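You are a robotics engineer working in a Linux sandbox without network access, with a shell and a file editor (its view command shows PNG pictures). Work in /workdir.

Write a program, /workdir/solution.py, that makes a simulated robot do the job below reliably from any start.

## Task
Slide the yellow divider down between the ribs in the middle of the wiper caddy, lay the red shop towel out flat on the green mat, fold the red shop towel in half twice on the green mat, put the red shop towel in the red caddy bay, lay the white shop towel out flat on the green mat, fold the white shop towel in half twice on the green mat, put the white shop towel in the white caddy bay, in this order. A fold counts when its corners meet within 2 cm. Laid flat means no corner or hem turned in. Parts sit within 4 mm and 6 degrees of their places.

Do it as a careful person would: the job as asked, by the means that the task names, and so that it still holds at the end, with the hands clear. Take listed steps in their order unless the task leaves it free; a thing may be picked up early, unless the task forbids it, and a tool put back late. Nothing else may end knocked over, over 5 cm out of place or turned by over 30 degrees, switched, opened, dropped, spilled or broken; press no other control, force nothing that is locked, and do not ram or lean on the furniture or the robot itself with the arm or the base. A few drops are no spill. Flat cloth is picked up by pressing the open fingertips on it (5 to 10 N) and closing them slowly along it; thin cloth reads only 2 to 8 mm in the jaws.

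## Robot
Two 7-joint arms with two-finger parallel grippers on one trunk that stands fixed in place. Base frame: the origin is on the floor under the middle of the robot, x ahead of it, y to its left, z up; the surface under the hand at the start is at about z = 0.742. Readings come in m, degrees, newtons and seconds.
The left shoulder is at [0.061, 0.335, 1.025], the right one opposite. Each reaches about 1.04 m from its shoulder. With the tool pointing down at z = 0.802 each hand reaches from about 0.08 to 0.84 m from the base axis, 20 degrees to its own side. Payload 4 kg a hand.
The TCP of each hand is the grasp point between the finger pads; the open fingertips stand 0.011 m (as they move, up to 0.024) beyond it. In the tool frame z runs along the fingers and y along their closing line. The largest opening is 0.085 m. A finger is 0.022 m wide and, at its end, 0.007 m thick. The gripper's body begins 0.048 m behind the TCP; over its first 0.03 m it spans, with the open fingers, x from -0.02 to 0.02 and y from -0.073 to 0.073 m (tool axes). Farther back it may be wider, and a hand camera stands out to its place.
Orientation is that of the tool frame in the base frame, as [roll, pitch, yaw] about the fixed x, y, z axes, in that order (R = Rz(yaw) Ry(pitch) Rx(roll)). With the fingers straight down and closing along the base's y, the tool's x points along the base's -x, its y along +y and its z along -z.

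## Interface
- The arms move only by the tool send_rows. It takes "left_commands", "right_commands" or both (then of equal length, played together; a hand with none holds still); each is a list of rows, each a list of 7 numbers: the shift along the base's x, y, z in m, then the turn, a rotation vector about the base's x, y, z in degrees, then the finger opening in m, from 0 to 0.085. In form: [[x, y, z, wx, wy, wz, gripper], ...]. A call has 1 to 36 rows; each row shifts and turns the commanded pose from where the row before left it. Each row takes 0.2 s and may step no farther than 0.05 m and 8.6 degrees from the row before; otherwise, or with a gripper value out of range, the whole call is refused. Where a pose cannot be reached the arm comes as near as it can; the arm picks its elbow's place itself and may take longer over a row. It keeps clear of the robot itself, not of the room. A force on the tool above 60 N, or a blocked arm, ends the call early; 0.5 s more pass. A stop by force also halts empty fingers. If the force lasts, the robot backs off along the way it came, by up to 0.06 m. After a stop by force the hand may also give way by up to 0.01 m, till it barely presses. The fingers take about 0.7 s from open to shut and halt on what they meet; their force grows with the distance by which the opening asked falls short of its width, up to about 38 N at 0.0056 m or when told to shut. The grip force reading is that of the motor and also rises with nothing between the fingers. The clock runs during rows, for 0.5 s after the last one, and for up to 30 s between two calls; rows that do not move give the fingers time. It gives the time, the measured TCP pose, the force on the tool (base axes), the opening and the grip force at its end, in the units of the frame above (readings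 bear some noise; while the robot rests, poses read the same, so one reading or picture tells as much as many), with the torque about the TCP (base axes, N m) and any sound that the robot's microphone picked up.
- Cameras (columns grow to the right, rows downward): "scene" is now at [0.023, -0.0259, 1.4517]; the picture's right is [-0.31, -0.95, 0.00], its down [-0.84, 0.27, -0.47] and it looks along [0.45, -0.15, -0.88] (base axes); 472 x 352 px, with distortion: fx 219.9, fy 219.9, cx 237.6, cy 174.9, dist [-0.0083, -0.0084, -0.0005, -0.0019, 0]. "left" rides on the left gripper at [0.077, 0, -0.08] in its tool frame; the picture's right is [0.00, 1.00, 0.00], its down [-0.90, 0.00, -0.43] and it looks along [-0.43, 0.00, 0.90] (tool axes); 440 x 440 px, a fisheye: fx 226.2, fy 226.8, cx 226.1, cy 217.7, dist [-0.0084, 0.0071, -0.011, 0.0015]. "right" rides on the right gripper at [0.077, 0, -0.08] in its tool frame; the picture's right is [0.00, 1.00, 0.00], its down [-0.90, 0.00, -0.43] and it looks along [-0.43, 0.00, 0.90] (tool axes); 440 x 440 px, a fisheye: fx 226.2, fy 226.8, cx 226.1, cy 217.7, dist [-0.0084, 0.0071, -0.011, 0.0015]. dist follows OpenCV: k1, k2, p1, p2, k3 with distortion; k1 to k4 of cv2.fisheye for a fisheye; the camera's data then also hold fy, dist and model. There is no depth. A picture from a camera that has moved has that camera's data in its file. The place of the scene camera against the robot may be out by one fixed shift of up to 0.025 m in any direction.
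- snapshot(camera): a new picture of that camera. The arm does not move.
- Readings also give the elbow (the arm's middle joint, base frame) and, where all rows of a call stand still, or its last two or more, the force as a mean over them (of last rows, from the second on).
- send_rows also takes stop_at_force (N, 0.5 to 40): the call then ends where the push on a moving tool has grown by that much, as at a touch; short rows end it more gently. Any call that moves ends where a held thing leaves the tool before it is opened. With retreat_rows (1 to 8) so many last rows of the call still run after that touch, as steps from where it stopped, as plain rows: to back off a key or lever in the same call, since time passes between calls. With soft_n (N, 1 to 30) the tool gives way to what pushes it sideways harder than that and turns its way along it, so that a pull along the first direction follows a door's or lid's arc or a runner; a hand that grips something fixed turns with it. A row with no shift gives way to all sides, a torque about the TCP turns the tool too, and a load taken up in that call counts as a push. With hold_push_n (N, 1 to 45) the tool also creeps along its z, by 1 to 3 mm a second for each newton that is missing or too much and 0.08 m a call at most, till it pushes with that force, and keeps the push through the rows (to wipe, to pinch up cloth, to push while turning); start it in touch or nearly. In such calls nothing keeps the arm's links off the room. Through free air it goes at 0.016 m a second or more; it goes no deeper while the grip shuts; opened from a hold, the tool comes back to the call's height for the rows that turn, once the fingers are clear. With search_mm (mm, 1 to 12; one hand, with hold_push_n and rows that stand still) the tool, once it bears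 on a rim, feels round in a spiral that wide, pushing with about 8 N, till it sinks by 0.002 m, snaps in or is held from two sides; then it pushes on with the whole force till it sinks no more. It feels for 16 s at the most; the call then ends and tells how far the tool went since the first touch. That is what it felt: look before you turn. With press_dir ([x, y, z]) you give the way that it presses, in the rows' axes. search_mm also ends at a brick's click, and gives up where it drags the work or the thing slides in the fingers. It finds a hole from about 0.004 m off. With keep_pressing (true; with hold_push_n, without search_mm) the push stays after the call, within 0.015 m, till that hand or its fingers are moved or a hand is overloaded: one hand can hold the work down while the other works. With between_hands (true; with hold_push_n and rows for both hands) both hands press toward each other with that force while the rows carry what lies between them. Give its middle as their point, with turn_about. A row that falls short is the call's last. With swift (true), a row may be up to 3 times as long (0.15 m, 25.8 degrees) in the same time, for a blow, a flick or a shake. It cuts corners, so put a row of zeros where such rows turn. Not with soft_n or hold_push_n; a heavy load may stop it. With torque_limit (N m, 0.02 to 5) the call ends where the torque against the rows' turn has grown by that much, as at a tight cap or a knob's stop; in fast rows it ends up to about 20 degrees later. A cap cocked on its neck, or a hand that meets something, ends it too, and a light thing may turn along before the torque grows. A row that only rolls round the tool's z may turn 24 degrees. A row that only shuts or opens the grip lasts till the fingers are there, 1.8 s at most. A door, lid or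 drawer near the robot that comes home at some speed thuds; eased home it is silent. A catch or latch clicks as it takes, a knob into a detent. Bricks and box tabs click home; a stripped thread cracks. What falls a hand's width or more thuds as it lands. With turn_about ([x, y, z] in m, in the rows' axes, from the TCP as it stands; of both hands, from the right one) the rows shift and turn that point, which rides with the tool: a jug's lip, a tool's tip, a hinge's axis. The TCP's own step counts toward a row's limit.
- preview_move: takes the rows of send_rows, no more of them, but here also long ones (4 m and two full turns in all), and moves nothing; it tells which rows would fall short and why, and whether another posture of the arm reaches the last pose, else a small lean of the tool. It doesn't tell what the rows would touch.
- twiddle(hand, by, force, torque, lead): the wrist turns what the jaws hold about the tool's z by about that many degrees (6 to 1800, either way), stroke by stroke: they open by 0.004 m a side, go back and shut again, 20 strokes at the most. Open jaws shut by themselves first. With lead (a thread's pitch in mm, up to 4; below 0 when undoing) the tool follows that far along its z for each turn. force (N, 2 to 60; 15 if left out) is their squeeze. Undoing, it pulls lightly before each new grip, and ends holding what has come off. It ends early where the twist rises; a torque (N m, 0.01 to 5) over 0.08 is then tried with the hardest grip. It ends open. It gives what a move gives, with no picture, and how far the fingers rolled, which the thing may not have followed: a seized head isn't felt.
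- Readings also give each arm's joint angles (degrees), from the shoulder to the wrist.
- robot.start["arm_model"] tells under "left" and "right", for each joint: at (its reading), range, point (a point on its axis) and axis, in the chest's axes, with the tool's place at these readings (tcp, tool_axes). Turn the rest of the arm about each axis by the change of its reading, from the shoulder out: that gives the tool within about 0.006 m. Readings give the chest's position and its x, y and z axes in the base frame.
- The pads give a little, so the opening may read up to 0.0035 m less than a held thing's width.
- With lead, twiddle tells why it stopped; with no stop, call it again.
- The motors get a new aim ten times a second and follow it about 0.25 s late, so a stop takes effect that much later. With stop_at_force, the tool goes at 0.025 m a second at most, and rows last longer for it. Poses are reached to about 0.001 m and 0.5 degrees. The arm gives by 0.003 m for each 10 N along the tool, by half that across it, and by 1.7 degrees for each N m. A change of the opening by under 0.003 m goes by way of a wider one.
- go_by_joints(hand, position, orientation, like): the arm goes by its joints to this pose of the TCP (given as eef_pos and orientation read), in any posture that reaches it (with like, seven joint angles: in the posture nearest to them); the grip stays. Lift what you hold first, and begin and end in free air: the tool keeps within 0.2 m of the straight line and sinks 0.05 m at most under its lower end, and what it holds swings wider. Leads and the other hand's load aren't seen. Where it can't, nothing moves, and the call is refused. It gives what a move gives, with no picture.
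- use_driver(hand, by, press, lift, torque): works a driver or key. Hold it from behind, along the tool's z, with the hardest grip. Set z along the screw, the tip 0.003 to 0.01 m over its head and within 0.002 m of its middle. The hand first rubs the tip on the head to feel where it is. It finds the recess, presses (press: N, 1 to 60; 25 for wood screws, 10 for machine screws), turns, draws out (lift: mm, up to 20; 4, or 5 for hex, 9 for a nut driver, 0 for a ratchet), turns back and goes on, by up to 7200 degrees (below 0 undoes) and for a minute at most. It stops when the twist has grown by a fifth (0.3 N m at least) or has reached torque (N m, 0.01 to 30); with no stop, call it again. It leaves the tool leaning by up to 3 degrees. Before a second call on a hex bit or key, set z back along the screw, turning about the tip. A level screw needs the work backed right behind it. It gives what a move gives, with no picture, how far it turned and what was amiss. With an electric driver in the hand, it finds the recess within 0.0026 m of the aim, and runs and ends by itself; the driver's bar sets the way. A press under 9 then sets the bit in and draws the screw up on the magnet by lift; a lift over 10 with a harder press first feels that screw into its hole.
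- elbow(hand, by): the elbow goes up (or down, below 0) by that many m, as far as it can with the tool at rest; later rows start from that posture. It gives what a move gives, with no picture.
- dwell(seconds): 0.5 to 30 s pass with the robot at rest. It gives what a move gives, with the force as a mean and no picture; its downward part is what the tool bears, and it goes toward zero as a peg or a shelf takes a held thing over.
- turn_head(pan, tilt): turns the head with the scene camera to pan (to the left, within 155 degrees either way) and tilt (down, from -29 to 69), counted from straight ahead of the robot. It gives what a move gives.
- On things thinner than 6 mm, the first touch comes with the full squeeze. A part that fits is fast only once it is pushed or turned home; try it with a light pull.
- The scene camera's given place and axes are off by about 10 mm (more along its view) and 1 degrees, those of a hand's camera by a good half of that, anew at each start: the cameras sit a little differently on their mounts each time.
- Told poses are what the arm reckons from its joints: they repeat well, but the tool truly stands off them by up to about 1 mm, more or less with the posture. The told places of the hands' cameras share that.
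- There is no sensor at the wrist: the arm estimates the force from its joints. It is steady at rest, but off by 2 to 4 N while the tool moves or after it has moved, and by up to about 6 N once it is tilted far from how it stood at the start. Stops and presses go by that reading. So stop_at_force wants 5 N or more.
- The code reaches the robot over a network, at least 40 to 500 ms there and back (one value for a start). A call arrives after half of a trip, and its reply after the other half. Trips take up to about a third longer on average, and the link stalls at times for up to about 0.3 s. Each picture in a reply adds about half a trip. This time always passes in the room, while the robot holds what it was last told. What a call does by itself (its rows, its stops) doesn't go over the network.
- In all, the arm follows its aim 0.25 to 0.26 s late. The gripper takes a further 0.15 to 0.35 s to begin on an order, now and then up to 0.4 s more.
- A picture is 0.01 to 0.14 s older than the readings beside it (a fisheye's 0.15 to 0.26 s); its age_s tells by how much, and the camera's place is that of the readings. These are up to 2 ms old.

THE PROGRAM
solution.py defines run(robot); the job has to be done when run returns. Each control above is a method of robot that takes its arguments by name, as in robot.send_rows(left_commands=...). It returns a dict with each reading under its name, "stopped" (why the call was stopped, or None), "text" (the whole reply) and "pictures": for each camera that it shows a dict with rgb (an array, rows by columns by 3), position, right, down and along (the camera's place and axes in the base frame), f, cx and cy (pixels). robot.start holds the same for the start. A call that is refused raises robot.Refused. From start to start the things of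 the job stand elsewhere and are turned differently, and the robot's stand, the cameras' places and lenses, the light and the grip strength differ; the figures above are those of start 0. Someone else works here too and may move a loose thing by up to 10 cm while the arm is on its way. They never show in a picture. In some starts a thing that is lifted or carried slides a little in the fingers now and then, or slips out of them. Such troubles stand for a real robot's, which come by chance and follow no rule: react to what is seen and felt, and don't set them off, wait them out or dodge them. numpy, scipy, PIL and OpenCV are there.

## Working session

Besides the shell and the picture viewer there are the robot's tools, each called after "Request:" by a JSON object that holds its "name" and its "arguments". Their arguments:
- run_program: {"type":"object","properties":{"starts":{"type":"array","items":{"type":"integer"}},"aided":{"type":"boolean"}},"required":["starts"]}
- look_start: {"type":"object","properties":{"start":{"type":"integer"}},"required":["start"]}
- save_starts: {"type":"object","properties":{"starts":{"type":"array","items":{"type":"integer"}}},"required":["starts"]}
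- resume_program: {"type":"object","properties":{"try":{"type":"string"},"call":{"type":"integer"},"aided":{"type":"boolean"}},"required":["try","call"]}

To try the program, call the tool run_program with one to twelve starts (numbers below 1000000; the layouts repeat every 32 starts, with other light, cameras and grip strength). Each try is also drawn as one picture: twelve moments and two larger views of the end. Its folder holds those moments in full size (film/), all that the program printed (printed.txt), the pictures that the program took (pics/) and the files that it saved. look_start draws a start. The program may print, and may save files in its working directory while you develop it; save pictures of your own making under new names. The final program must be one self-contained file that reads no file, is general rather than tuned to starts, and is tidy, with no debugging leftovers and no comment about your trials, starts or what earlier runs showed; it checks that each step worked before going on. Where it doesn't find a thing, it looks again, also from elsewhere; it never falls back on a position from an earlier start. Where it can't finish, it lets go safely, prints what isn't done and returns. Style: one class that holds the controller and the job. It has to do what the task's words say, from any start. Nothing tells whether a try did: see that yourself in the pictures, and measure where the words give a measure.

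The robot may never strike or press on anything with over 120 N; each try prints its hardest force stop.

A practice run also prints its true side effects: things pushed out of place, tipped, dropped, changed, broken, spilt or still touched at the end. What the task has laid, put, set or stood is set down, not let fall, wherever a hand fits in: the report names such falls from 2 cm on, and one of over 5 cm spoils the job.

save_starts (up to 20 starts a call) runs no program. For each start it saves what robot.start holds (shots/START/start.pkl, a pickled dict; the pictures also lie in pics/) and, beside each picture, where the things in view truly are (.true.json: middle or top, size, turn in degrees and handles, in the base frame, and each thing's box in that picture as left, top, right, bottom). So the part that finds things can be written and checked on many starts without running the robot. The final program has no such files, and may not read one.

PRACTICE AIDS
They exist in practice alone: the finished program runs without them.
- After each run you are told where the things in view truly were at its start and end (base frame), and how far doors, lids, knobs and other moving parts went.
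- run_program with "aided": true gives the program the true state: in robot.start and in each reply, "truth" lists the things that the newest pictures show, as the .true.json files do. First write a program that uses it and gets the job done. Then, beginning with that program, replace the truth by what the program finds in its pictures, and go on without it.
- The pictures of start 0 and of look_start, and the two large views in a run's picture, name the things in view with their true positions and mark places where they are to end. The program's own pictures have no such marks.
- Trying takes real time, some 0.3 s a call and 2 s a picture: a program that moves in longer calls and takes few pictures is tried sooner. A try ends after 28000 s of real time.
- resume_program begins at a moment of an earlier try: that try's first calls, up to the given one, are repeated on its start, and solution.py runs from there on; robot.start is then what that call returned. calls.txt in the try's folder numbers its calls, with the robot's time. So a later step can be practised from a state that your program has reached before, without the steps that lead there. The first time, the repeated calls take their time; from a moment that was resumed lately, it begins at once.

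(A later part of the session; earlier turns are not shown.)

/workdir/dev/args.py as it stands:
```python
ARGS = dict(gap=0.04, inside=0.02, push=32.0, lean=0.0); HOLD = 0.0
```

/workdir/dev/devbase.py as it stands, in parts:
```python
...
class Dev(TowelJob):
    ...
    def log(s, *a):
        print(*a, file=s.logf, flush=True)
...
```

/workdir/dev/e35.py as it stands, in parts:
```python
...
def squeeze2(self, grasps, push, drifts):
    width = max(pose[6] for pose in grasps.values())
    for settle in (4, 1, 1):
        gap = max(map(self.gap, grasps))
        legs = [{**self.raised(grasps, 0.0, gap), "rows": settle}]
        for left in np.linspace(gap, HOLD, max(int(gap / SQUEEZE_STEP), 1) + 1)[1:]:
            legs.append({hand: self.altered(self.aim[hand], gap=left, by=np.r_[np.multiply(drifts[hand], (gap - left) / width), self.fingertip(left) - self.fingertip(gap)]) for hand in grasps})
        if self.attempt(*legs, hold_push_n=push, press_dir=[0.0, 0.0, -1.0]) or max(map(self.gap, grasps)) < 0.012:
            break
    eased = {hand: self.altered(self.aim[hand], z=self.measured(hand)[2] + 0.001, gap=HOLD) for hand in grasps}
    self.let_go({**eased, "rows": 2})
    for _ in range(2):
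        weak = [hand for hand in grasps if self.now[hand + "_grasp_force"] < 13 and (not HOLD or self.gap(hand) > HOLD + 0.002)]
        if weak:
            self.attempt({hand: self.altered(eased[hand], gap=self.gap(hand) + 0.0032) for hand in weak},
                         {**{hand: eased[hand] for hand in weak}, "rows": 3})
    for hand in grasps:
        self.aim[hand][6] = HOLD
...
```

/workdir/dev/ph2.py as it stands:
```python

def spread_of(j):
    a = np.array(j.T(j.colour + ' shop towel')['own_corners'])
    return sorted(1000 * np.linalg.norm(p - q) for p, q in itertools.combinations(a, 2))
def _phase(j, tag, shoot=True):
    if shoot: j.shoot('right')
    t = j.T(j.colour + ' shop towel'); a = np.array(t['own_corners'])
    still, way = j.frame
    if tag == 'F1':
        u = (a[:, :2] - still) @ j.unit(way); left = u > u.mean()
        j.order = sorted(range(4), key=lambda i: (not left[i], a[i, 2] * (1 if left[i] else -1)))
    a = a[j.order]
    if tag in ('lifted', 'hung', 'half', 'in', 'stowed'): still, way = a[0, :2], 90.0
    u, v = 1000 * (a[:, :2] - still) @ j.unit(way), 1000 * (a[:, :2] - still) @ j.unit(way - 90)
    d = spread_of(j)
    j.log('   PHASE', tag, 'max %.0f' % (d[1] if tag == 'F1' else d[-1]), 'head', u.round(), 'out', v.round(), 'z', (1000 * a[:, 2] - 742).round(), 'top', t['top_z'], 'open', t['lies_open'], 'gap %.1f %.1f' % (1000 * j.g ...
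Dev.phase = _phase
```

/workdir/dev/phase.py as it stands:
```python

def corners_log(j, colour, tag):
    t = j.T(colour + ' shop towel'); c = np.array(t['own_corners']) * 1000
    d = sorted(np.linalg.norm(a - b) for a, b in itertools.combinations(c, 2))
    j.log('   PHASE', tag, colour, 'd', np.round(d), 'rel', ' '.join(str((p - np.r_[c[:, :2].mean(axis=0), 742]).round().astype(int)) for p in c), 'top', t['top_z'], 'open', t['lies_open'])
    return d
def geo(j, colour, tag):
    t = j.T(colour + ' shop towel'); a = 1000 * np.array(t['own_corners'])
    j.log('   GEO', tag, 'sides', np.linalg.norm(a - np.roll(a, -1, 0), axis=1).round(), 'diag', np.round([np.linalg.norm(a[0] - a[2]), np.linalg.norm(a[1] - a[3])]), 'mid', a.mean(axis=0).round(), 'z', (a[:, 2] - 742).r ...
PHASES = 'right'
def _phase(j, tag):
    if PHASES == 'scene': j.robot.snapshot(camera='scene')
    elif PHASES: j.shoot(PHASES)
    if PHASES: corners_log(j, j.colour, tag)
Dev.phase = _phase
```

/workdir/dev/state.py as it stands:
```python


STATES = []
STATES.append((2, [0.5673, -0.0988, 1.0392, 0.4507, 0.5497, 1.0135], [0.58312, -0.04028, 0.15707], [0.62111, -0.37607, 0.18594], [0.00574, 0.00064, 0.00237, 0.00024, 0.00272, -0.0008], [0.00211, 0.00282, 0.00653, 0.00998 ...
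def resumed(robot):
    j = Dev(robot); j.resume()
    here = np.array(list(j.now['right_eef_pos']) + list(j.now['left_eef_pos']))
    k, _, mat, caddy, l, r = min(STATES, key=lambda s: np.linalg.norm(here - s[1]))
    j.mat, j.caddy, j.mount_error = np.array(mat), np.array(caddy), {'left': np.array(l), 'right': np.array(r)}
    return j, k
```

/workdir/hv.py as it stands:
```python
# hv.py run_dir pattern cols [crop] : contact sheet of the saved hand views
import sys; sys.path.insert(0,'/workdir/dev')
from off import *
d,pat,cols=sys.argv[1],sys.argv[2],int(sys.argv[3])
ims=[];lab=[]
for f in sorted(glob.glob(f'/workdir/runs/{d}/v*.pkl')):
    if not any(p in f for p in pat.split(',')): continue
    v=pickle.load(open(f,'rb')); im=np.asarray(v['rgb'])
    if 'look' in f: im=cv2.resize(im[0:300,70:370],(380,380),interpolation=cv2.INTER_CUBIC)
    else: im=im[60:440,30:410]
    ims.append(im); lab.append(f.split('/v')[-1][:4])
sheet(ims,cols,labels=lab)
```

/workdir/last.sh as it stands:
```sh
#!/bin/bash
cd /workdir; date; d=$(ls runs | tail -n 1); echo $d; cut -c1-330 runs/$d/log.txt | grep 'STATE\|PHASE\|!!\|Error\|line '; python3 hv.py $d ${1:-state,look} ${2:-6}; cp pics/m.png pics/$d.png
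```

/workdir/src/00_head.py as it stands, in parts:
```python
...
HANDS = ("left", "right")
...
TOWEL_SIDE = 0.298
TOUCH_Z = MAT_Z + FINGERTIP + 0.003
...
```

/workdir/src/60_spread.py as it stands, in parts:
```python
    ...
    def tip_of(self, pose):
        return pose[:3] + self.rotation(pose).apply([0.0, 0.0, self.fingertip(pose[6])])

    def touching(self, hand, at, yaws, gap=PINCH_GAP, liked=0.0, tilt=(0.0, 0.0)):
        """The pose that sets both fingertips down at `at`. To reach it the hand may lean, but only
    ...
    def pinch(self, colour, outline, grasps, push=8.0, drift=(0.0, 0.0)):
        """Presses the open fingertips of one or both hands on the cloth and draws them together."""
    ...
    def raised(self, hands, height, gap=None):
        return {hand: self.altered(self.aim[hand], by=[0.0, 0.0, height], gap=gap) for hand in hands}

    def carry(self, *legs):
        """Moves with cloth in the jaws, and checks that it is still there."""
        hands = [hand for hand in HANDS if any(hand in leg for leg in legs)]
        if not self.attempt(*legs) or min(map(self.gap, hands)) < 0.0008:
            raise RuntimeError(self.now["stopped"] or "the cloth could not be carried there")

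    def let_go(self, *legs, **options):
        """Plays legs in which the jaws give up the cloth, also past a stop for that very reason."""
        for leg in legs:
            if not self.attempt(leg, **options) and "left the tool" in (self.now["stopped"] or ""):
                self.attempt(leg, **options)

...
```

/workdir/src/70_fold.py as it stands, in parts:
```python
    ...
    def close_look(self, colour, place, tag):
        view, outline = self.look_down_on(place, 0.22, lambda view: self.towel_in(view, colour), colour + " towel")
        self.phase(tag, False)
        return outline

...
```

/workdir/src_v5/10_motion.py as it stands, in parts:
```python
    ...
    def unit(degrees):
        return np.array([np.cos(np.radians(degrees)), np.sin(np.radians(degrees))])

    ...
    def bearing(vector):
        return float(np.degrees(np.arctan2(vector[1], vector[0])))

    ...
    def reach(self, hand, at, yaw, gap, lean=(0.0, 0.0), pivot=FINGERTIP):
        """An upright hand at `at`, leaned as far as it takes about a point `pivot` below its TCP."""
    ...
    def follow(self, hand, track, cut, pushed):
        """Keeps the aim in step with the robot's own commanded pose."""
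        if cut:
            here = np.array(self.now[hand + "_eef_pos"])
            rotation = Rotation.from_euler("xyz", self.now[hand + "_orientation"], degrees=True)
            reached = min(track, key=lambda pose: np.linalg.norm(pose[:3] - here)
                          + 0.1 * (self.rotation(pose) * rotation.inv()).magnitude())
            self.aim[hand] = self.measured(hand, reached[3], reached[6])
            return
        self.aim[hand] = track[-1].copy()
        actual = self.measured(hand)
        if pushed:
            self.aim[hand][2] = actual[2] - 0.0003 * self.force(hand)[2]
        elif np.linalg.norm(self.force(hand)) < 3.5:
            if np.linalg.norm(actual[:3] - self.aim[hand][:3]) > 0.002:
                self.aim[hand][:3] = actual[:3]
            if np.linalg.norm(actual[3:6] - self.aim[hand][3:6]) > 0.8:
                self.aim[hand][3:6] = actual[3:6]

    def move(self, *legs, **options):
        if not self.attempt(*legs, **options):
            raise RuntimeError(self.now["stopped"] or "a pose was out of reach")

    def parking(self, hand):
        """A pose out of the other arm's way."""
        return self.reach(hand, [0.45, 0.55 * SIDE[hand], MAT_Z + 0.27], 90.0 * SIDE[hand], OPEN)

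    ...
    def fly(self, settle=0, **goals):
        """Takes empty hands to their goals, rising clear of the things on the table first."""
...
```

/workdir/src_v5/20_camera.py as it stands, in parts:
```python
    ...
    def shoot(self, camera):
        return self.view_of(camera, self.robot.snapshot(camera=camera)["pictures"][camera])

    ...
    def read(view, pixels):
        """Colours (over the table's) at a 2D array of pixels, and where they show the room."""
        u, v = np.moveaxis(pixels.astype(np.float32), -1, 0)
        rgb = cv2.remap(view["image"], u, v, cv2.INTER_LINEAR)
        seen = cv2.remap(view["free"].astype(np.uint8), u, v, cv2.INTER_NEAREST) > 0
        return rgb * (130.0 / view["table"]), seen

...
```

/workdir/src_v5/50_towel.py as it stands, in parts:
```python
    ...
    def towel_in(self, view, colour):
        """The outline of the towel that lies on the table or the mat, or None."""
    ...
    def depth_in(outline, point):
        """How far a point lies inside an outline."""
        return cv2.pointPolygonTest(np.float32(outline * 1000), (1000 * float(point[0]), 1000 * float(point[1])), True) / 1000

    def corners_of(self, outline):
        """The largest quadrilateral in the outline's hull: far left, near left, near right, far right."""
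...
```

```bash
cd /workdir && cat src/40_divider.py src/41_divider.py; cat dev/reach.py | head -60
```

```text
    # ------------------------------------------------------------------ seeing caddy and divider

    def caddy_in(self, view):
        """The caddy's middle and the bearing of its red bay, from the bays' labels, or None."""
        cell = 0.004
        rgb, seen, places = self.top_view(view, self.mat, 0.72, CADDY_FLOOR_Z, cell)
        pale = self.mask_of(rgb, "white") & seen
        bare = (self.mask_of(rgb, "table") | self.mask_of(rgb, "green")) & seen
        for patch in self.patches(self.mask_of(rgb, "red") & seen, 0.3 * LABEL_SIZE.prod() / cell ** 2):
            rim = (cv2.dilate(patch.astype(np.uint8), np.ones((7, 7))) > 0) & ~patch & seen
            middle, _, turn = self.box_of(places[patch])
            scores = {}
            for way in turn + 90.0 * np.arange(4):
                other = np.r_[middle - 1.8 * BAY_OFFSET * self.unit(way), way]
                area = self.outside_box(places, other, (0.16, 0.08)) < 0
                scores[way] = np.mean((pale & (rgb[..., 1] > 140))[area]) - 5 * np.mean(bare[area])
            way = max(scores, key=scores.get)
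            if pale[rim].mean() > 0.5 and scores[way] > 0.15:
                along = places[patch] @ self.unit(way)
                back = middle @ self.unit(way) - along.min() + BAY_OFFSET - LABEL_SIZE[0] / 2
                return np.r_[middle - back * self.unit(way), way]
        return None

    def fit_caddy(self, view, caddy):
        """Refines the caddy's pose on the edges of its labels, seen from above."""
        def off_label(points, guess):
            return np.min([self.outside_box(points, guess[:3] + np.r_[bay * self.unit(guess[2]), 0.0],
                                            LABEL_SIZE + guess[3]) for bay in (-BAY_OFFSET, BAY_OFFSET)], axis=0)

        guess = np.r_[caddy, 0.0]
        pixels, _ = self.border(view, self.coloured(view, "red"), every=2)
        for span in (0.03, 0.004, 0.002):
            points = self.on_level(view, pixels, CADDY_FLOOR_Z)
            points = points[np.abs(off_label(points, guess)) < span]
            if len(points) < 40:
                raise RuntimeError("the caddy's labels were not seen well")
            guess = least_squares(lambda x: 1000 * np.r_[off_label(points, x), 3.0 * x[3]], guess,
                                  loss="soft_l1", f_scale=0.3, x_scale="jac").x
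            pixels = self.label_edges(view, guess[:3])
        return guess[:3]

    def label_edges(self, view, caddy):
        spots, ways = [], []
        for bay, side in itertools.product((-BAY_OFFSET, BAY_OFFSET), range(4)):
            outward, along = self.unit(caddy[2] + 90 * side), self.unit(caddy[2] + 90 * side + 90)
            if side % 2 or outward @ self.unit(caddy[2]) * bay < 0:
                middle = caddy[:2] + bay * self.unit(caddy[2]) + outward * LABEL_SIZE[side % 2] / 2
                for offset in np.linspace(-0.075, 0.075, 15 if side % 2 else 50):
                    spots.append([*(middle + offset * along), CADDY_FLOOR_Z])
                    ways.append([*(0.001 * outward), 0.0])
        pixels = self.project(view, spots)
        pixels, beyond = self.sharpen(view, pixels, self.project(view, np.add(spots, ways)) - pixels)
        return pixels[~self.mask_of(beyond, "yellow")]

    @staticmethod
    def off_divider(plate, position, directions):
        """The angles by which sight lines pass outside the divider. A plate is its middle and its
        rotation, whose axes run along its length, its thickness and its height."""
        sights = plate[0] + plate[1].apply(DIVIDER_CORNERS) - position
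        normals = np.cross(sights[:, None], sights[None])[~np.eye(8, dtype=bool)]
        normals /= np.linalg.norm(normals, axis=1, keepdims=True) + 1e-15
        return (directions @ normals[(normals @ sights.T < 1e-9).all(axis=1)].T).max(axis=-1)

    def fit_divider(self, view, plate, slack):
        """Fits the plate to the yellow outline; `slack` tells how freely it shifts and turns along
        its axes. Gives the plate and the share by which it covers the yellow of the picture."""
        def moved(x):
            return plate[0] + plate[1].apply(x[:3] * slack[:3]), \
                plate[1] * Rotation.from_rotvec(x[3:6] * slack[3:], degrees=True)

        rows, columns = np.indices(view["free"].shape)
        position, grid = self.rays(view, np.dstack([columns, rows]))
        region = self.off_divider(plate, position, grid) < 0.2
        yellow = self.coloured(view, "yellow") & region
        pixels, beyond = self.border(view, yellow)
        _, directions = self.rays(view, pixels[beyond.max(axis=1) > 75])
        if len(directions) < 40:
            return plate, 0.0
        x = least_squares(lambda x: np.r_[view["f"] * self.off_divider(moved(x), position, directions) - x[6], x],
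                          np.zeros(7), loss="soft_l1", f_scale=0.4).x
        lit = (view["image"] * (130.0 / view["table"])).max(axis=-1) > 75
        model = (view["f"] * self.off_divider(moved(x), position, grid) < 1.0) & view["free"] & (lit | yellow)
        return moved(x), (model & yellow).sum() / (model | yellow).sum()

    def divider_in(self, view):
        """The divider's plate, standing or lying, or None."""
        cell = 0.003
        rgb, seen, places = self.top_view(view, self.mat, 0.66, SEATED_Z, cell)
        best = (None, 0.7)
        for patch in self.patches(self.mask_of(rgb, "yellow") & seen, 20)[:2]:
            middle, size, turn = self.box_of(places[patch])
            turn += 90.0 * (size[1] > size[0])
            for lying, end in itertools.product((False, True), (0.0, -0.5, 0.5)):
                at = np.r_[middle + end * (DIVIDER_SIZE[0] - size.max()) * self.unit(turn), SEATED_Z]
                if lying:
                    at = np.r_[self.on_level(view, self.project(view, at), MAT_Z + 0.003), MAT_Z + 0.003]
                plate = at, Rotation.from_euler("xz", [90.0 * lying, turn], degrees=True)
                best = max(best, self.fit_divider(view, plate, LYING if lying else STANDING), key=lambda fit: fit[1])
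        return best[0]

    # ------------------------------------------------------------------ fitting the divider

    def locate_caddy(self):
        rough = self.search(self.caddy_in, "caddy", self.survey[::-1]) if self.caddy is None else self.caddy
        self.caddy = self.fit_caddy(*self.look_down_on(rough, 0.24, self.caddy_in, "caddy"))

    def locate_divider(self):
        rough = self.search(self.divider_in, "divider", self.survey[::-1])
        return self.look_down_on(rough[0], 0.25, self.divider_in, "divider")[1]

    def holding(self, middle, yaw, tilt, offset, gap=0.0):
        """The pose that holds a standing divider, leaning along it and off its middle by so much."""
        height = middle[2] + DIVIDER_SIZE[2] / 2 - 0.009 + 0.00022 * tilt
        return np.r_[middle[:2] + offset * self.unit(yaw), height, yaw, tilt * self.unit(yaw), gap]

    def choose_hold(self, plate):
        """The hand, yaw, tilt and offset that reach both the divider and its slot. Where it is out
        of reach head on, the jaws come at it a little askew and its loose rest turns along."""
        slot = np.r_[self.caddy[:2], SEATED_Z]
        choices = []
        for hand, way, tilt, offset, askew in itertools.product(
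                HANDS, (90, 230), (0, 15, 30, 40, 47, 54), (0.0, 0.02, 0.035, 0.05), range(-24, 25, 3)):
            yaw = self.nearest_turn(self.bearing(plate[1].as_matrix()[:, 0]), way * SIDE[hand], 180) + askew
            final = self.nearest_turn(self.caddy[2] + 90, yaw, 180)
            beyond = max(self.overreach(hand, self.holding(plate[0], yaw, tilt, offset)),
                         self.overreach(hand, self.holding(slot, final, tilt, offset)))
            cost = 4000 * max(beyond - 0.006, 0.0) + 300 * beyond + abs(askew) + 0.1 * tilt + 100 * offset
            cost += 2 * (hand == "left") + 3 * (abs(yaw) > 180) + 100 * (abs(final) > 285)
            choices.append((cost, hand, yaw, tilt, offset))
        return min(choices)[1:]

    def grip(self, hand, pose):
        """Shuts the jaws on the divider with their full force."""
        for _ in range(3):
            self.attempt({hand: self.altered(pose, gap=0.0), "rows": 3})
            if 0.003 < self.gap(hand) < 0.0075 and self.now[hand + "_grasp_force"] > 15:
                return
            self.attempt({hand: self.altered(pose, gap=0.016), "rows": 2})
        raise RuntimeError("the jaws did not close on the divider")

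    def pick_divider(self, plate):
        """Takes the standing divider and lifts it; gives the hand and the tilt and offset of its hold."""
        for _ in range(4):
            hand, yaw, tilt, offset = self.choose_hold(plate)
            pose = self.holding(plate[0], yaw, tilt, offset, gap=0.045)
            over = self.altered(pose, by=np.r_[-0.012 * self.unit(self.bearing(pose[:2])), 0.045])
            self.fly(settle=2, **{hand: over, OTHER[hand]: self.parking(OTHER[hand])})
            seen, share = self.fit_divider(self.shoot(hand), plate, STANDING)
            if share > 0.7 and np.linalg.norm(seen[0] - plate[0]) < 0.008:
                break
            plate = self.locate_divider()
        else:
            raise RuntimeError("the divider was not where it had been seen")
        pose = self.holding(seen[0], yaw, tilt, offset, gap=0.045)
        self.move({hand: self.altered(pose, by=[0.0, 0.0, 0.03]), "step": 0.015})
        self.move({hand: pose, "step": 0.005}, stop_at_force=15)
        self.move({hand: self.altered(pose, gap=0.014), "rows": 2, "ramp": True})
        self.grip(hand, pose)
        self.move({hand: self.altered(self.aim[hand], by=[0.0, 0.0, 0.056]), "step": 0.012})
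        return hand, tilt, offset

    def held_plate(self, hand, view, tilt, offset):
        """The divider as the camera of the holding hand sees it, and how far along it has slid."""
        pose = self.measured(hand)
        middle = pose[:3] - self.holding(np.zeros(3), pose[3], tilt, offset)[:3]
        turn = Rotation.from_euler("z", pose[3], degrees=True)
        fits = [self.fit_divider(view, (middle + turn.apply([slid, 0.0, 0.0]), turn), HELD)
                for slid in (0.0, 0.012, 0.03)]
        plate, share = max(fits, key=lambda fit: fit[1])
        if share < 0.5 or self.gap(hand) < 0.003:
            raise RuntimeError("the divider is not in the hand")
        return plate, (plate[0] - middle) @ turn.apply([1.0, 0.0, 0.0])

    def level_divider(self, hand, tilt, offset):
        """Stands the divider on the mat between the loosened jaws and takes a new, square hold."""
        middle = np.r_[self.on_mat(0.0, 0.05 * SIDE[hand]), MAT_Z + DIVIDER_SIZE[2] / 2]
        pose = self.holding(middle, self.aim[hand][3], tilt, offset)
        high = max(self.aim[hand][2], pose[2] + 0.075)
        self.move({hand: self.altered(self.aim[hand], z=high), "step": 0.02},
                  {hand: self.altered(pose, z=high), "step": 0.03})
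        self.attempt({hand: self.altered(pose, by=[0.0, 0.0, -0.012]), "step": 0.005}, stop_at_force=10)
        self.attempt({hand: self.altered(self.aim[hand], gap=0.012), "rows": 4})
        self.attempt({hand: self.altered(pose, gap=0.012), "step": 0.005})
        self.grip(hand, pose)
        self.move({hand: self.altered(self.aim[hand], by=[0.0, 0.0, 0.054]), "step": 0.02})

    def line_up(self, hand, tilt, offset, slid, nudge):
        """Hovers with the divider over its slot, corrected by sight. False if it slid in the jaws."""
        yaw = self.nearest_turn(self.caddy[2] + 90, self.aim[hand][3], 180)
        middle = np.r_[self.caddy[:2] - slid * self.unit(yaw), SEATED_Z + 0.048]
        pose = self.holding(middle, yaw, tilt, offset)
        self.move({hand: self.altered(pose, by=[0.0, 0.0, 0.008]), "step": 0.03})
        for _ in range(4):
            self.move({hand: pose, "step": 0.01}, {"rows": 2})
            view = self.shoot(hand)
            plate, now_slid = self.held_plate(hand, view, tilt, offset)
            if abs(now_slid - slid) > 0.0015:
                return False
            rough = self.caddy_in(view)
            if rough is not None and self.label_share(view, self.caddy) < 0.9:
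                self.caddy = rough
            self.caddy = self.fit_caddy(view, self.caddy)
            shift = self.caddy[:2] + nudge * self.unit(self.caddy[2]) - plate[0][:2]
            turn = self.nearest_turn(self.caddy[2] + 90 - self.bearing(plate[1].as_matrix()[:, 0]), 0.0, 180)
            middle[:2] += shift
            yaw += turn
            pose = self.holding(middle, yaw, tilt, offset)
            if np.linalg.norm(shift) < 0.0025 and abs(turn) < 1.0:
                self.move({hand: pose})
                return True
        raise RuntimeError("the divider could not be lined up with its slot")

    def label_share(self, view, caddy):
        """The share of the red label's place that looks red."""
        rgb, seen, places = self.top_view(view, caddy, 0.25, CADDY_FLOOR_Z, 0.004)
        label = np.r_[caddy[:2] + BAY_OFFSET * self.unit(caddy[2]), caddy[2]]
        area = (self.outside_box(places, label, LABEL_SIZE) < 0) & seen
        red = np.any(self.patches(self.mask_of(rgb, "red") & seen) or [~area], axis=0)
        return red[area].sum() / max(area.sum(), 1)

    def slide_in(self, hand, tilt, offset, slid):
        """Lowers the divider between the ribs; backs out again if it catches on them."""
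        hover = self.aim[hand].copy()
        if self.attempt({hand: self.altered(hover, by=[0.0, 0.0, -0.02]), "step": 0.002}, stop_at_force=8):
            if abs(self.held_plate(hand, self.shoot(hand), tilt, offset)[1] - slid) < 0.0015:
                self.attempt({hand: self.altered(hover, by=[0.0, 0.0, -0.052]), "step": 0.004}, stop_at_force=12)
                if self.aim[hand][2] < hover[2] - 0.045:
                    return True
        self.move({hand: self.altered(self.aim[hand], z=hover[2] + 0.008), "step": 0.008})
        return False

    def divider_is_seated(self):
        view = self.look("right", self.looking_at("right", self.caddy[:2] - [0.07, 0.0], 0.28))
        self.caddy = self.fit_caddy(view, self.caddy)
        home = np.r_[self.caddy[:2], SEATED_Z], Rotation.from_euler("z", self.caddy[2] + 90, degrees=True)
        plate, share = self.fit_divider(view, home, SEATED)
        shift = np.abs(home[1].inv().apply(plate[0] - home[0]))
        turn = np.degrees((home[1].inv() * plate[1]).magnitude())
        return share > 0.7 and shift.max() < 0.005 and turn < 3.0

    def insert_divider(self):
        self.locate_caddy()
        hand, tilt, offset = self.pick_divider(self.locate_divider())
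        slid = self.held_plate(hand, self.shoot(hand), tilt, offset)[1]
        square = abs(slid) < 0.003
        for nudge in (0.0, 0.0, 0.0007, -0.0007, 0.0014, -0.0014, 0.0):
            if not square:
                self.level_divider(hand, tilt, offset)
                slid = self.held_plate(hand, self.shoot(hand), tilt, offset)[1]
            square = self.line_up(hand, tilt, offset, slid, nudge)
            if square and self.slide_in(hand, tilt, offset, slid):
                break
        else:
            raise RuntimeError("the divider did not go between the ribs")
        self.attempt({hand: self.altered(self.aim[hand], gap=0.04), "rows": 3})
        if not self.divider_is_seated():
            raise RuntimeError("the divider does not sit in its place")
import json,pickle
import numpy as np
for s in range(32):
    T={}
    for c in ['scene','left','right']:
        for t in json.load(open(f'shots/{s}/pics/000_{c}.true.json'))['things']: T[t['name']]=t
    d=T['yellow divider']; c=np.array(d['centre']); a=np.radians(d['yaw']); u=np.array([np.cos(a),np.sin(a),0]); n=np.array([-u[1],u[0],0])
    out=[]
    for h,S in (('R',[0.06,-0.33,1.025]),('L',[0.06,0.33,1.025])):
        for offmax,tmax in ((0.0,0),(0.05,45),(0.08,60)):
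            best=None
            for m in np.arange(0,40,1.):
                for off in np.linspace(-offmax,offmax,5):
                    for t in np.linspace(-tmax,tmax,13):
                        z=np.cos(np.radians(m))*(np.sin(np.radians(t))*u-np.cos(np.radians(t))*np.array([0,0,1]))+np.sin(np.radians(m))*n
                        p=c+off*u; p[2]=0.805
                        if np.linalg.norm(p-0.31*z-S)<0.728 and (best is None): best=(m,off,t)
                if best: break
            out.append(f'{h} {best[0]:.0f}/{best[1]:.2f}/{best[2]:.0f}' if best else f'{h} -')
    print(s,d['centre'],d['yaw'],' | '.join(out))
```

```bash
cd /workdir && cat > dev/e44.py <<'EOF'
def fold3(j, colour, outline, gap=0.042, push=26.0, pin=0.017, qin=0.02, qlean=21.0, tilt=30.0, taut=0.004):
    far_left, near_left, near_right, far_right = j.corners_of(outline)
    ends = {'right': (far_left + far_right) / 2, 'left': (near_left + near_right) / 2}
    way = j.bearing(ends['right'] - ends['left'])
    out, heading = j.unit(way), j.unit(way - 90)
    yaws = {'right': way - 180, 'left': way}
    places = {'right': ends['right'] + (j.depth_in(outline, ends['right']) - pin) * out,
              'left': ends['left'] - (j.depth_in(outline, ends['left']) - qin) * out}
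    grasps = {h: j.touching(h, places[h], [yaws[h]], gap, liked=-qlean * (h == 'left')) for h in HANDS}
    j.pinch(colour, outline, grasps, push, {h: (0, 0) for h in HANDS})
    j.phase('pinched')
    start = {h: j.tip_of(j.aim[h])[:2] + (taut if h == 'right' else 0.0) * out for h in HANDS}
    drop = (TOWEL_SIDE - gap) / 2
    end = 0.02
    j.frame = j.frame[0], j.frame[1]
    def poses(ahead, height, t, g=0.0):
        return {h: j.reach(h, [*(start[h] + (end + ahead) * heading), TOUCH_Z + height + 0.004 * (h == 'left')], yaws[h], g, t * heading - qlean * out * (h == 'left')) for h in HANDS}
    j.carry({**poses(-end, 0.04, 0), "step": 0.012})
    j.phase('up')
    j.carry({**poses(-end, drop + 0.015, 0), "step": 0.02},
            {**poses(-drop - 0.022, drop + 0.03, 0), "step": 0.025}, {"rows": 3})
    j.phase('hanging'); j.shoot('left')
    j.carry({**poses(-drop - 0.012, drop + 0.002, 0), "step": 0.02},
            {**poses(-drop / 2, drop / 2 + 0.01, tilt / 2), "step": 0.015},
            {**poses(-0.015, 0.025, tilt), "step": 0.015}, {**poses(0.0, 0.006, tilt), "step": 0.01})
    j.phase('laid')
    j.let_go({**poses(0.0, 0.009, tilt, 0.021), "rows": 3, "ramp": True},
             {**poses(0.028, 0.042, tilt, 0.021), "step": 0.01})
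    j.move(j.raised(HANDS, 0.06)); j.fly(left=j.parking('left'))
    return j.close_look(colour, outline.mean(axis=0) - (0.075 - end - gap / 2) * heading, 'F2')

def run(robot):
    j, k = resumed(robot)
    j.colour = colour = 'red'
    try:
        o = j.towel_in(j.shoot('right'), colour)
        c = j.corners_of(o); j.frame = c[0], j.bearing(c[0] - c[3]); j.phase('F1', False)
        o = fold3(j, colour, o, **ARGS)
    except Exception:
        j.log(traceback.format_exc())
EOF
echo "ARGS = dict(); HOLD = 0.0" > dev/args.py
./mk.sh dev/state.py dev/phase.py dev/ph2.py dev/e35.py dev/e44.py dev/args.py && python3 dev/mock.py runs/058_start2/v0001*.pkl
```

```text
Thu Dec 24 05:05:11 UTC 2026
6
mock time 30
```

Request:
{"name": "resume_program", "arguments": {"try": "042_start2", "call": 113, "aided": true}}

```text
start 2: the program ran to its end; ended at 338 s after 22 calls; force stops 0; side effects: none; picture: runs/068_start2/film.png
truly, at the start (base frame, m): yellow divider middle [0.848, -0.038, 0.774], turned -89.0 degrees; red shop towel middle [0.525, 0.362, 0.754], its own corners [[0.45, 0.425, 0.747], [0.475, 0.34, 0.766], [0.622, 0.301, 0.741], [0.58, 0.447, 0.741]], 27% lying open; green mat top [0.583, -0.04, 0.742], turned -90.0 degrees; red caddy bay top [0.72, -0.375, 0.744], turned -90.0 degrees; white shop towel middle [0.758, 0.326, 0.751], its own corners [[0.697, 0.214, 0.742], [0.844, 0.247, 0.741], [0.828, 0.402, 0.74], [0.708, 0.394, 0.759]], 33% lying open; white caddy bay top [0.52, -0.375, 0.744], turned -90.0 degrees; wiper caddy middle [0.62, -0.375, 0.762], turned -90.0 degrees
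truly, at the end (base frame, m): yellow divider middle [0.848, -0.038, 0.774], turned -89.0 degrees; red shop towel middle [0.551, -0.004, 0.754], its own corners [[0.63, 0.071, 0.743], [0.583, 0.067, 0.743], [0.608, 0.054, 0.743], [0.626, 0.07, 0.746]], 25% lying open; green mat top [0.583, -0.04, 0.742], turned -90.0 degrees; red caddy bay top [0.72, -0.375, 0.744], turned -90.0 degrees; white shop towel middle [0.758, 0.326, 0.751], its own corners [[0.701, 0.207, 0.741], [0.844, 0.247, 0.741], [0.828, 0.402, 0.74], [0.707, 0.394, 0.76]], 34% lying open; white caddy bay top [0.52, -0.375, 0.744], turned -90.0 degrees; divider rest middle [0.848, -0.038, 0.751], turned -89.0 degrees; wiper caddy middle [0.62, -0.375, 0.762], turned -90.0 degrees
```

```bash
cd /workdir && ./last.sh phase,look,fold3 3; grep squeeze runs/$(ls runs | tail -n 1)/log.txt | cut -c1-250
```

```text
068_start2
   PHASE F1 max 4 head [   5.    4. -294. -293.] out [-3.  1. -0.  1.] z [1. 1. 1. 1.] top 0.758 open 0.51 gap 84.8 84.8
   PHASE pinched max 268 head [ -10.  -11. -278. -273.] out [5. 9. 5. 6.] z [1. 1. 1. 1.] top 0.764 open 0.44 gap 1.6 2.0
   PHASE up max 254 head [ -20.  -22. -274. -267.] out [ 4.  7. -1. -1.] z [1. 1. 1. 2.] top 0.789 open 0.43 gap 1.6 2.0
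   PHASE hanging max 32 head [-13.  -5. -33. -34.] out [  1.   1. -11. -13.] z [10. 14. 10. 17.] top 0.907 open 0.1 gap 1.6 2.0
   PHASE laid max 49 head [-34. -35. -41. -54.] out [ 13.   9. -35.  -7.] z [1. 4. 1. 1.] top 0.772 open 0.24 gap 1.6 2.0
   PHASE F2 max 47 head [-39. -40. -43. -56.] out [ 12.   8. -35. -10.] z [1. 4. 1. 1.] top 0.775 open 0.25 gap 85.1 85.1
[5] t=304.4 squeeze2<pinch | l12 [0.5043, -0.0334, 0.7708] F=[-0.1, 4.0, 25.6] gap=6.8 g=15.1 j7=98 | r12 [0.6188, -0.0335, 0.7678] F=[-2.4, -1.8, 26.3] gap=5.2 g=6.7 j7=-15
[6] t=305.4 let_go<squeeze2 | l2 [0.5038, -0.0339, 0.7708] F=[3.8, 0.4, 13.3] gap=4.9 g=7.4 j7=98 | r2 [0.6183, -0.0338, 0.7679] F=[1.5, 0.3, 13.5] gap=4.9 g=4.6 j7=-15
[7] t=312.8 squeeze2<pinch | l4 [0.5036, -0.0335, 0.7712] F=[-0.9, -1.2, -2.3] gap=2.0 g=4.8 j7=98 | r4 [0.6185, -0.0332, 0.7688] F=[-0.8, -1.2, -1.5] gap=2.0 g=41.8 j7=-16
[8] t=314.7 squeeze2<pinch | l4 [0.4999, -0.035, 0.7706] F=[3.7, -0.2, 10.1] gap=1.6 g=41.9 j7=97
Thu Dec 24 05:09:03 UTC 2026
```

View /workdir/pics/m.png

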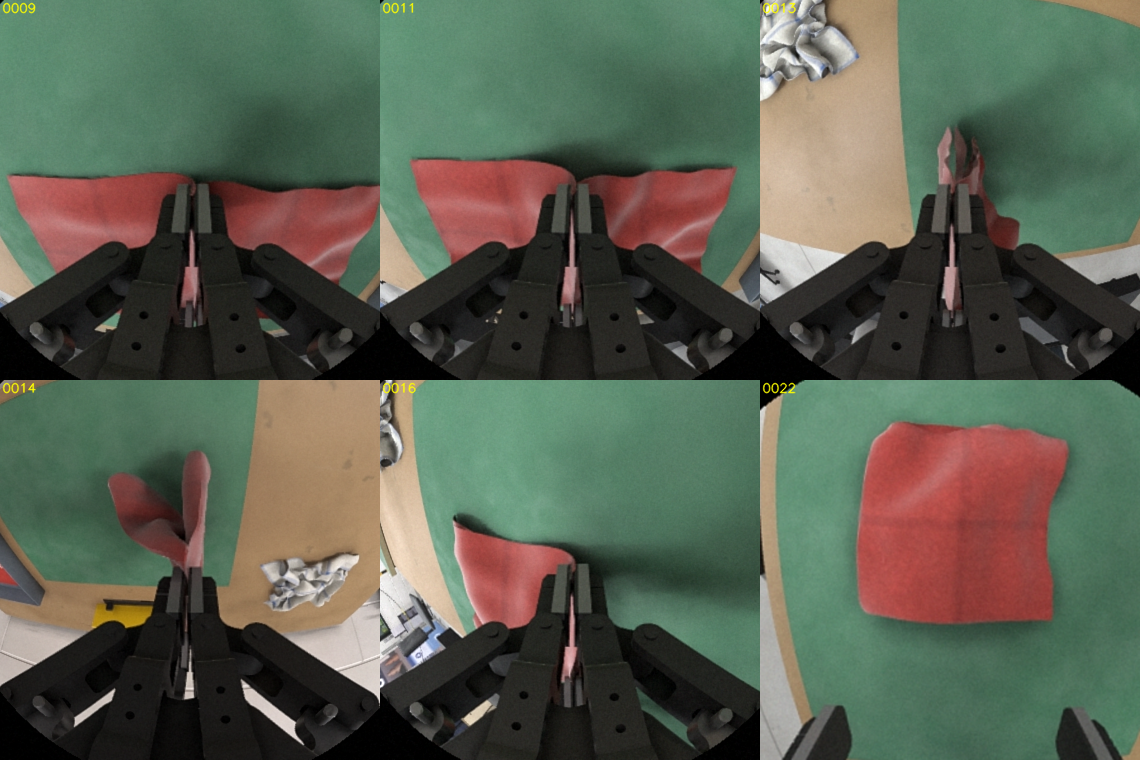

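```bash
cd /workdir && sed -i 's/actual\[2\] - 0.0003 \* self.force/actual[2] - 0.0008 * self.force/' src/10_motion.py && python3 - <<'EOF'
s=open('dev/e44.py').read()
s=s.replace("taut=0.004):","taut=0.008, run=0.08):").replace("end = 0.02","end = 0.04")
s=s.replace("{**poses(-drop - 0.022, drop + 0.03, 0), \"step\": 0.025}","{**poses(-drop - run, drop + 0.028, 0), \"step\": 0.025}")
s=s.replace("""    j.carry({**poses(-drop - 0.012, drop + 0.002, 0), "step": 0.02},
            {**poses(-drop / 2, drop / 2 + 0.01, tilt / 2), "step": 0.015},""","""    j.carry({**poses(-drop - 0.01, drop - 0.008, 0), "step": 0.015})
    j.phase('brushed'); j.shoot('left')
    j.carry({**poses(-drop / 2, drop / 2 + 0.003, tilt / 2), "step": 0.015},""")
open('dev/e44.py','w').write(s)
s=open('dev/e35.py').read()
s=s.replace("""{**{hand: eased[hand] for hand in weak}, "rows": 3})""","""{hand: eased[hand] for hand in weak})""")
open('dev/e35.py','w').write(s)
EOF
./mk.sh dev/state.py dev/phase.py dev/ph2.py dev/e35.py dev/e44.py dev/args.py && python3 dev/mock.py runs/058_start2/v0001*.pkl
```

```text
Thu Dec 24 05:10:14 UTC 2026
7
mock time 31
```

Request:
{"name": "resume_program", "arguments": {"try": "042_start2", "call": 113, "aided": true}}

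```text
start 2: the program ran to its end; ended at 330 s after 23 calls; force stops 0; side effects: none; picture: runs/069_start2/film.png
truly, at the start (base frame, m): yellow divider middle [0.848, -0.038, 0.774], turned -89.0 degrees; red shop towel middle [0.525, 0.362, 0.754], its own corners [[0.45, 0.425, 0.747], [0.475, 0.34, 0.766], [0.622, 0.301, 0.741], [0.58, 0.447, 0.741]], 27% lying open; green mat top [0.583, -0.04, 0.742], turned -90.0 degrees; red caddy bay top [0.72, -0.375, 0.744], turned -90.0 degrees; white shop towel middle [0.758, 0.326, 0.751], its own corners [[0.697, 0.214, 0.742], [0.844, 0.247, 0.741], [0.828, 0.402, 0.74], [0.708, 0.394, 0.759]], 33% lying open; white caddy bay top [0.52, -0.375, 0.744], turned -90.0 degrees; wiper caddy middle [0.62, -0.375, 0.762], turned -90.0 degrees
truly, at the end (base frame, m): yellow divider middle [0.848, -0.038, 0.774], turned -89.0 degrees; red shop towel middle [0.544, -0.023, 0.75], its own corners [[0.609, 0.054, 0.744], [0.608, 0.055, 0.743], [0.599, 0.043, 0.743], [0.609, 0.054, 0.749]], 24% lying open; green mat top [0.583, -0.04, 0.742], turned -90.0 degrees; red caddy bay top [0.72, -0.375, 0.744], turned -90.0 degrees; white shop towel middle [0.758, 0.326, 0.751], its own corners [[0.701, 0.207, 0.741], [0.844, 0.247, 0.741], [0.828, 0.402, 0.74], [0.707, 0.394, 0.76]], 34% lying open; white caddy bay top [0.52, -0.375, 0.744], turned -90.0 degrees; wiper caddy middle [0.62, -0.375, 0.762], turned -90.0 degrees; divider rest middle [0.848, -0.038, 0.751], turned -89.0 degrees
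```

```bash
cd /workdir && ./last.sh phase,look,fold3 4; grep squeeze runs/$(ls runs | tail -n 1)/log.txt | cut -c1-250
```

```text
069_start2
   PHASE F1 max 4 head [   5.    4. -294. -293.] out [-3.  1. -0.  1.] z [1. 1. 1. 1.] top 0.758 open 0.51 gap 84.8 84.8
   PHASE pinched max 260 head [ -13.  -16. -273. -269.] out [-11. -13.   3.   5.] z [1. 2. 1. 1.] top 0.763 open 0.42 gap 2.0 2.0
   PHASE up max 241 head [ -28.  -30. -269. -266.] out [ -7.  -8. -10.  -8.] z [1. 2. 1. 1.] top 0.804 open 0.39 gap 2.0 2.0
   PHASE hanging max 32 head [25. 32.  7.  2.] out [-21. -25. -11. -18.] z [27. 34. 20. 28.] top 0.921 open 0.12 gap 2.0 2.0
   PHASE brushed max 24 head [-24. -24. -23. -46.] out [-20. -23. -11. -18.] z [1. 1. 1. 1.] top 0.885 open 0.11 gap 2.0 2.0
   PHASE laid max 16 head [-56. -58. -54. -67.] out [-10. -10.  -9. -18.] z [2. 6. 1. 1.] top 0.773 open 0.23 gap 2.0 2.0
   PHASE F2 max 16 head [-56. -56. -55. -67.] out [ -9.  -9. -10. -19.] z [2. 7. 1. 1.] top 0.77 open 0.24 gap 85.1 84.8
[5] t=304.4 squeeze2<pinch | l12 [0.5042, -0.0384, 0.7707] F=[-0.6, 0.7, 26.1] gap=4.0 g=41.8 j7=98 | r12 [0.6188, -0.0336, 0.7678] F=[-1.6, -1.1, 25.5] gap=4.3 g=10.4 j7=-16
[6] t=305.9 let_go<squeeze2 | l2 [0.4996, -0.0337, 0.7719] F=[1.1, -1.3, -1.3] gap=2.0 g=42.0 j7=99 | r2 [0.6117, -0.0357, 0.768] F=[-2.0, -0.2, -0.8] gap=2.0 g=42.1 j7=-16
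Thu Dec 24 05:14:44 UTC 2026
```

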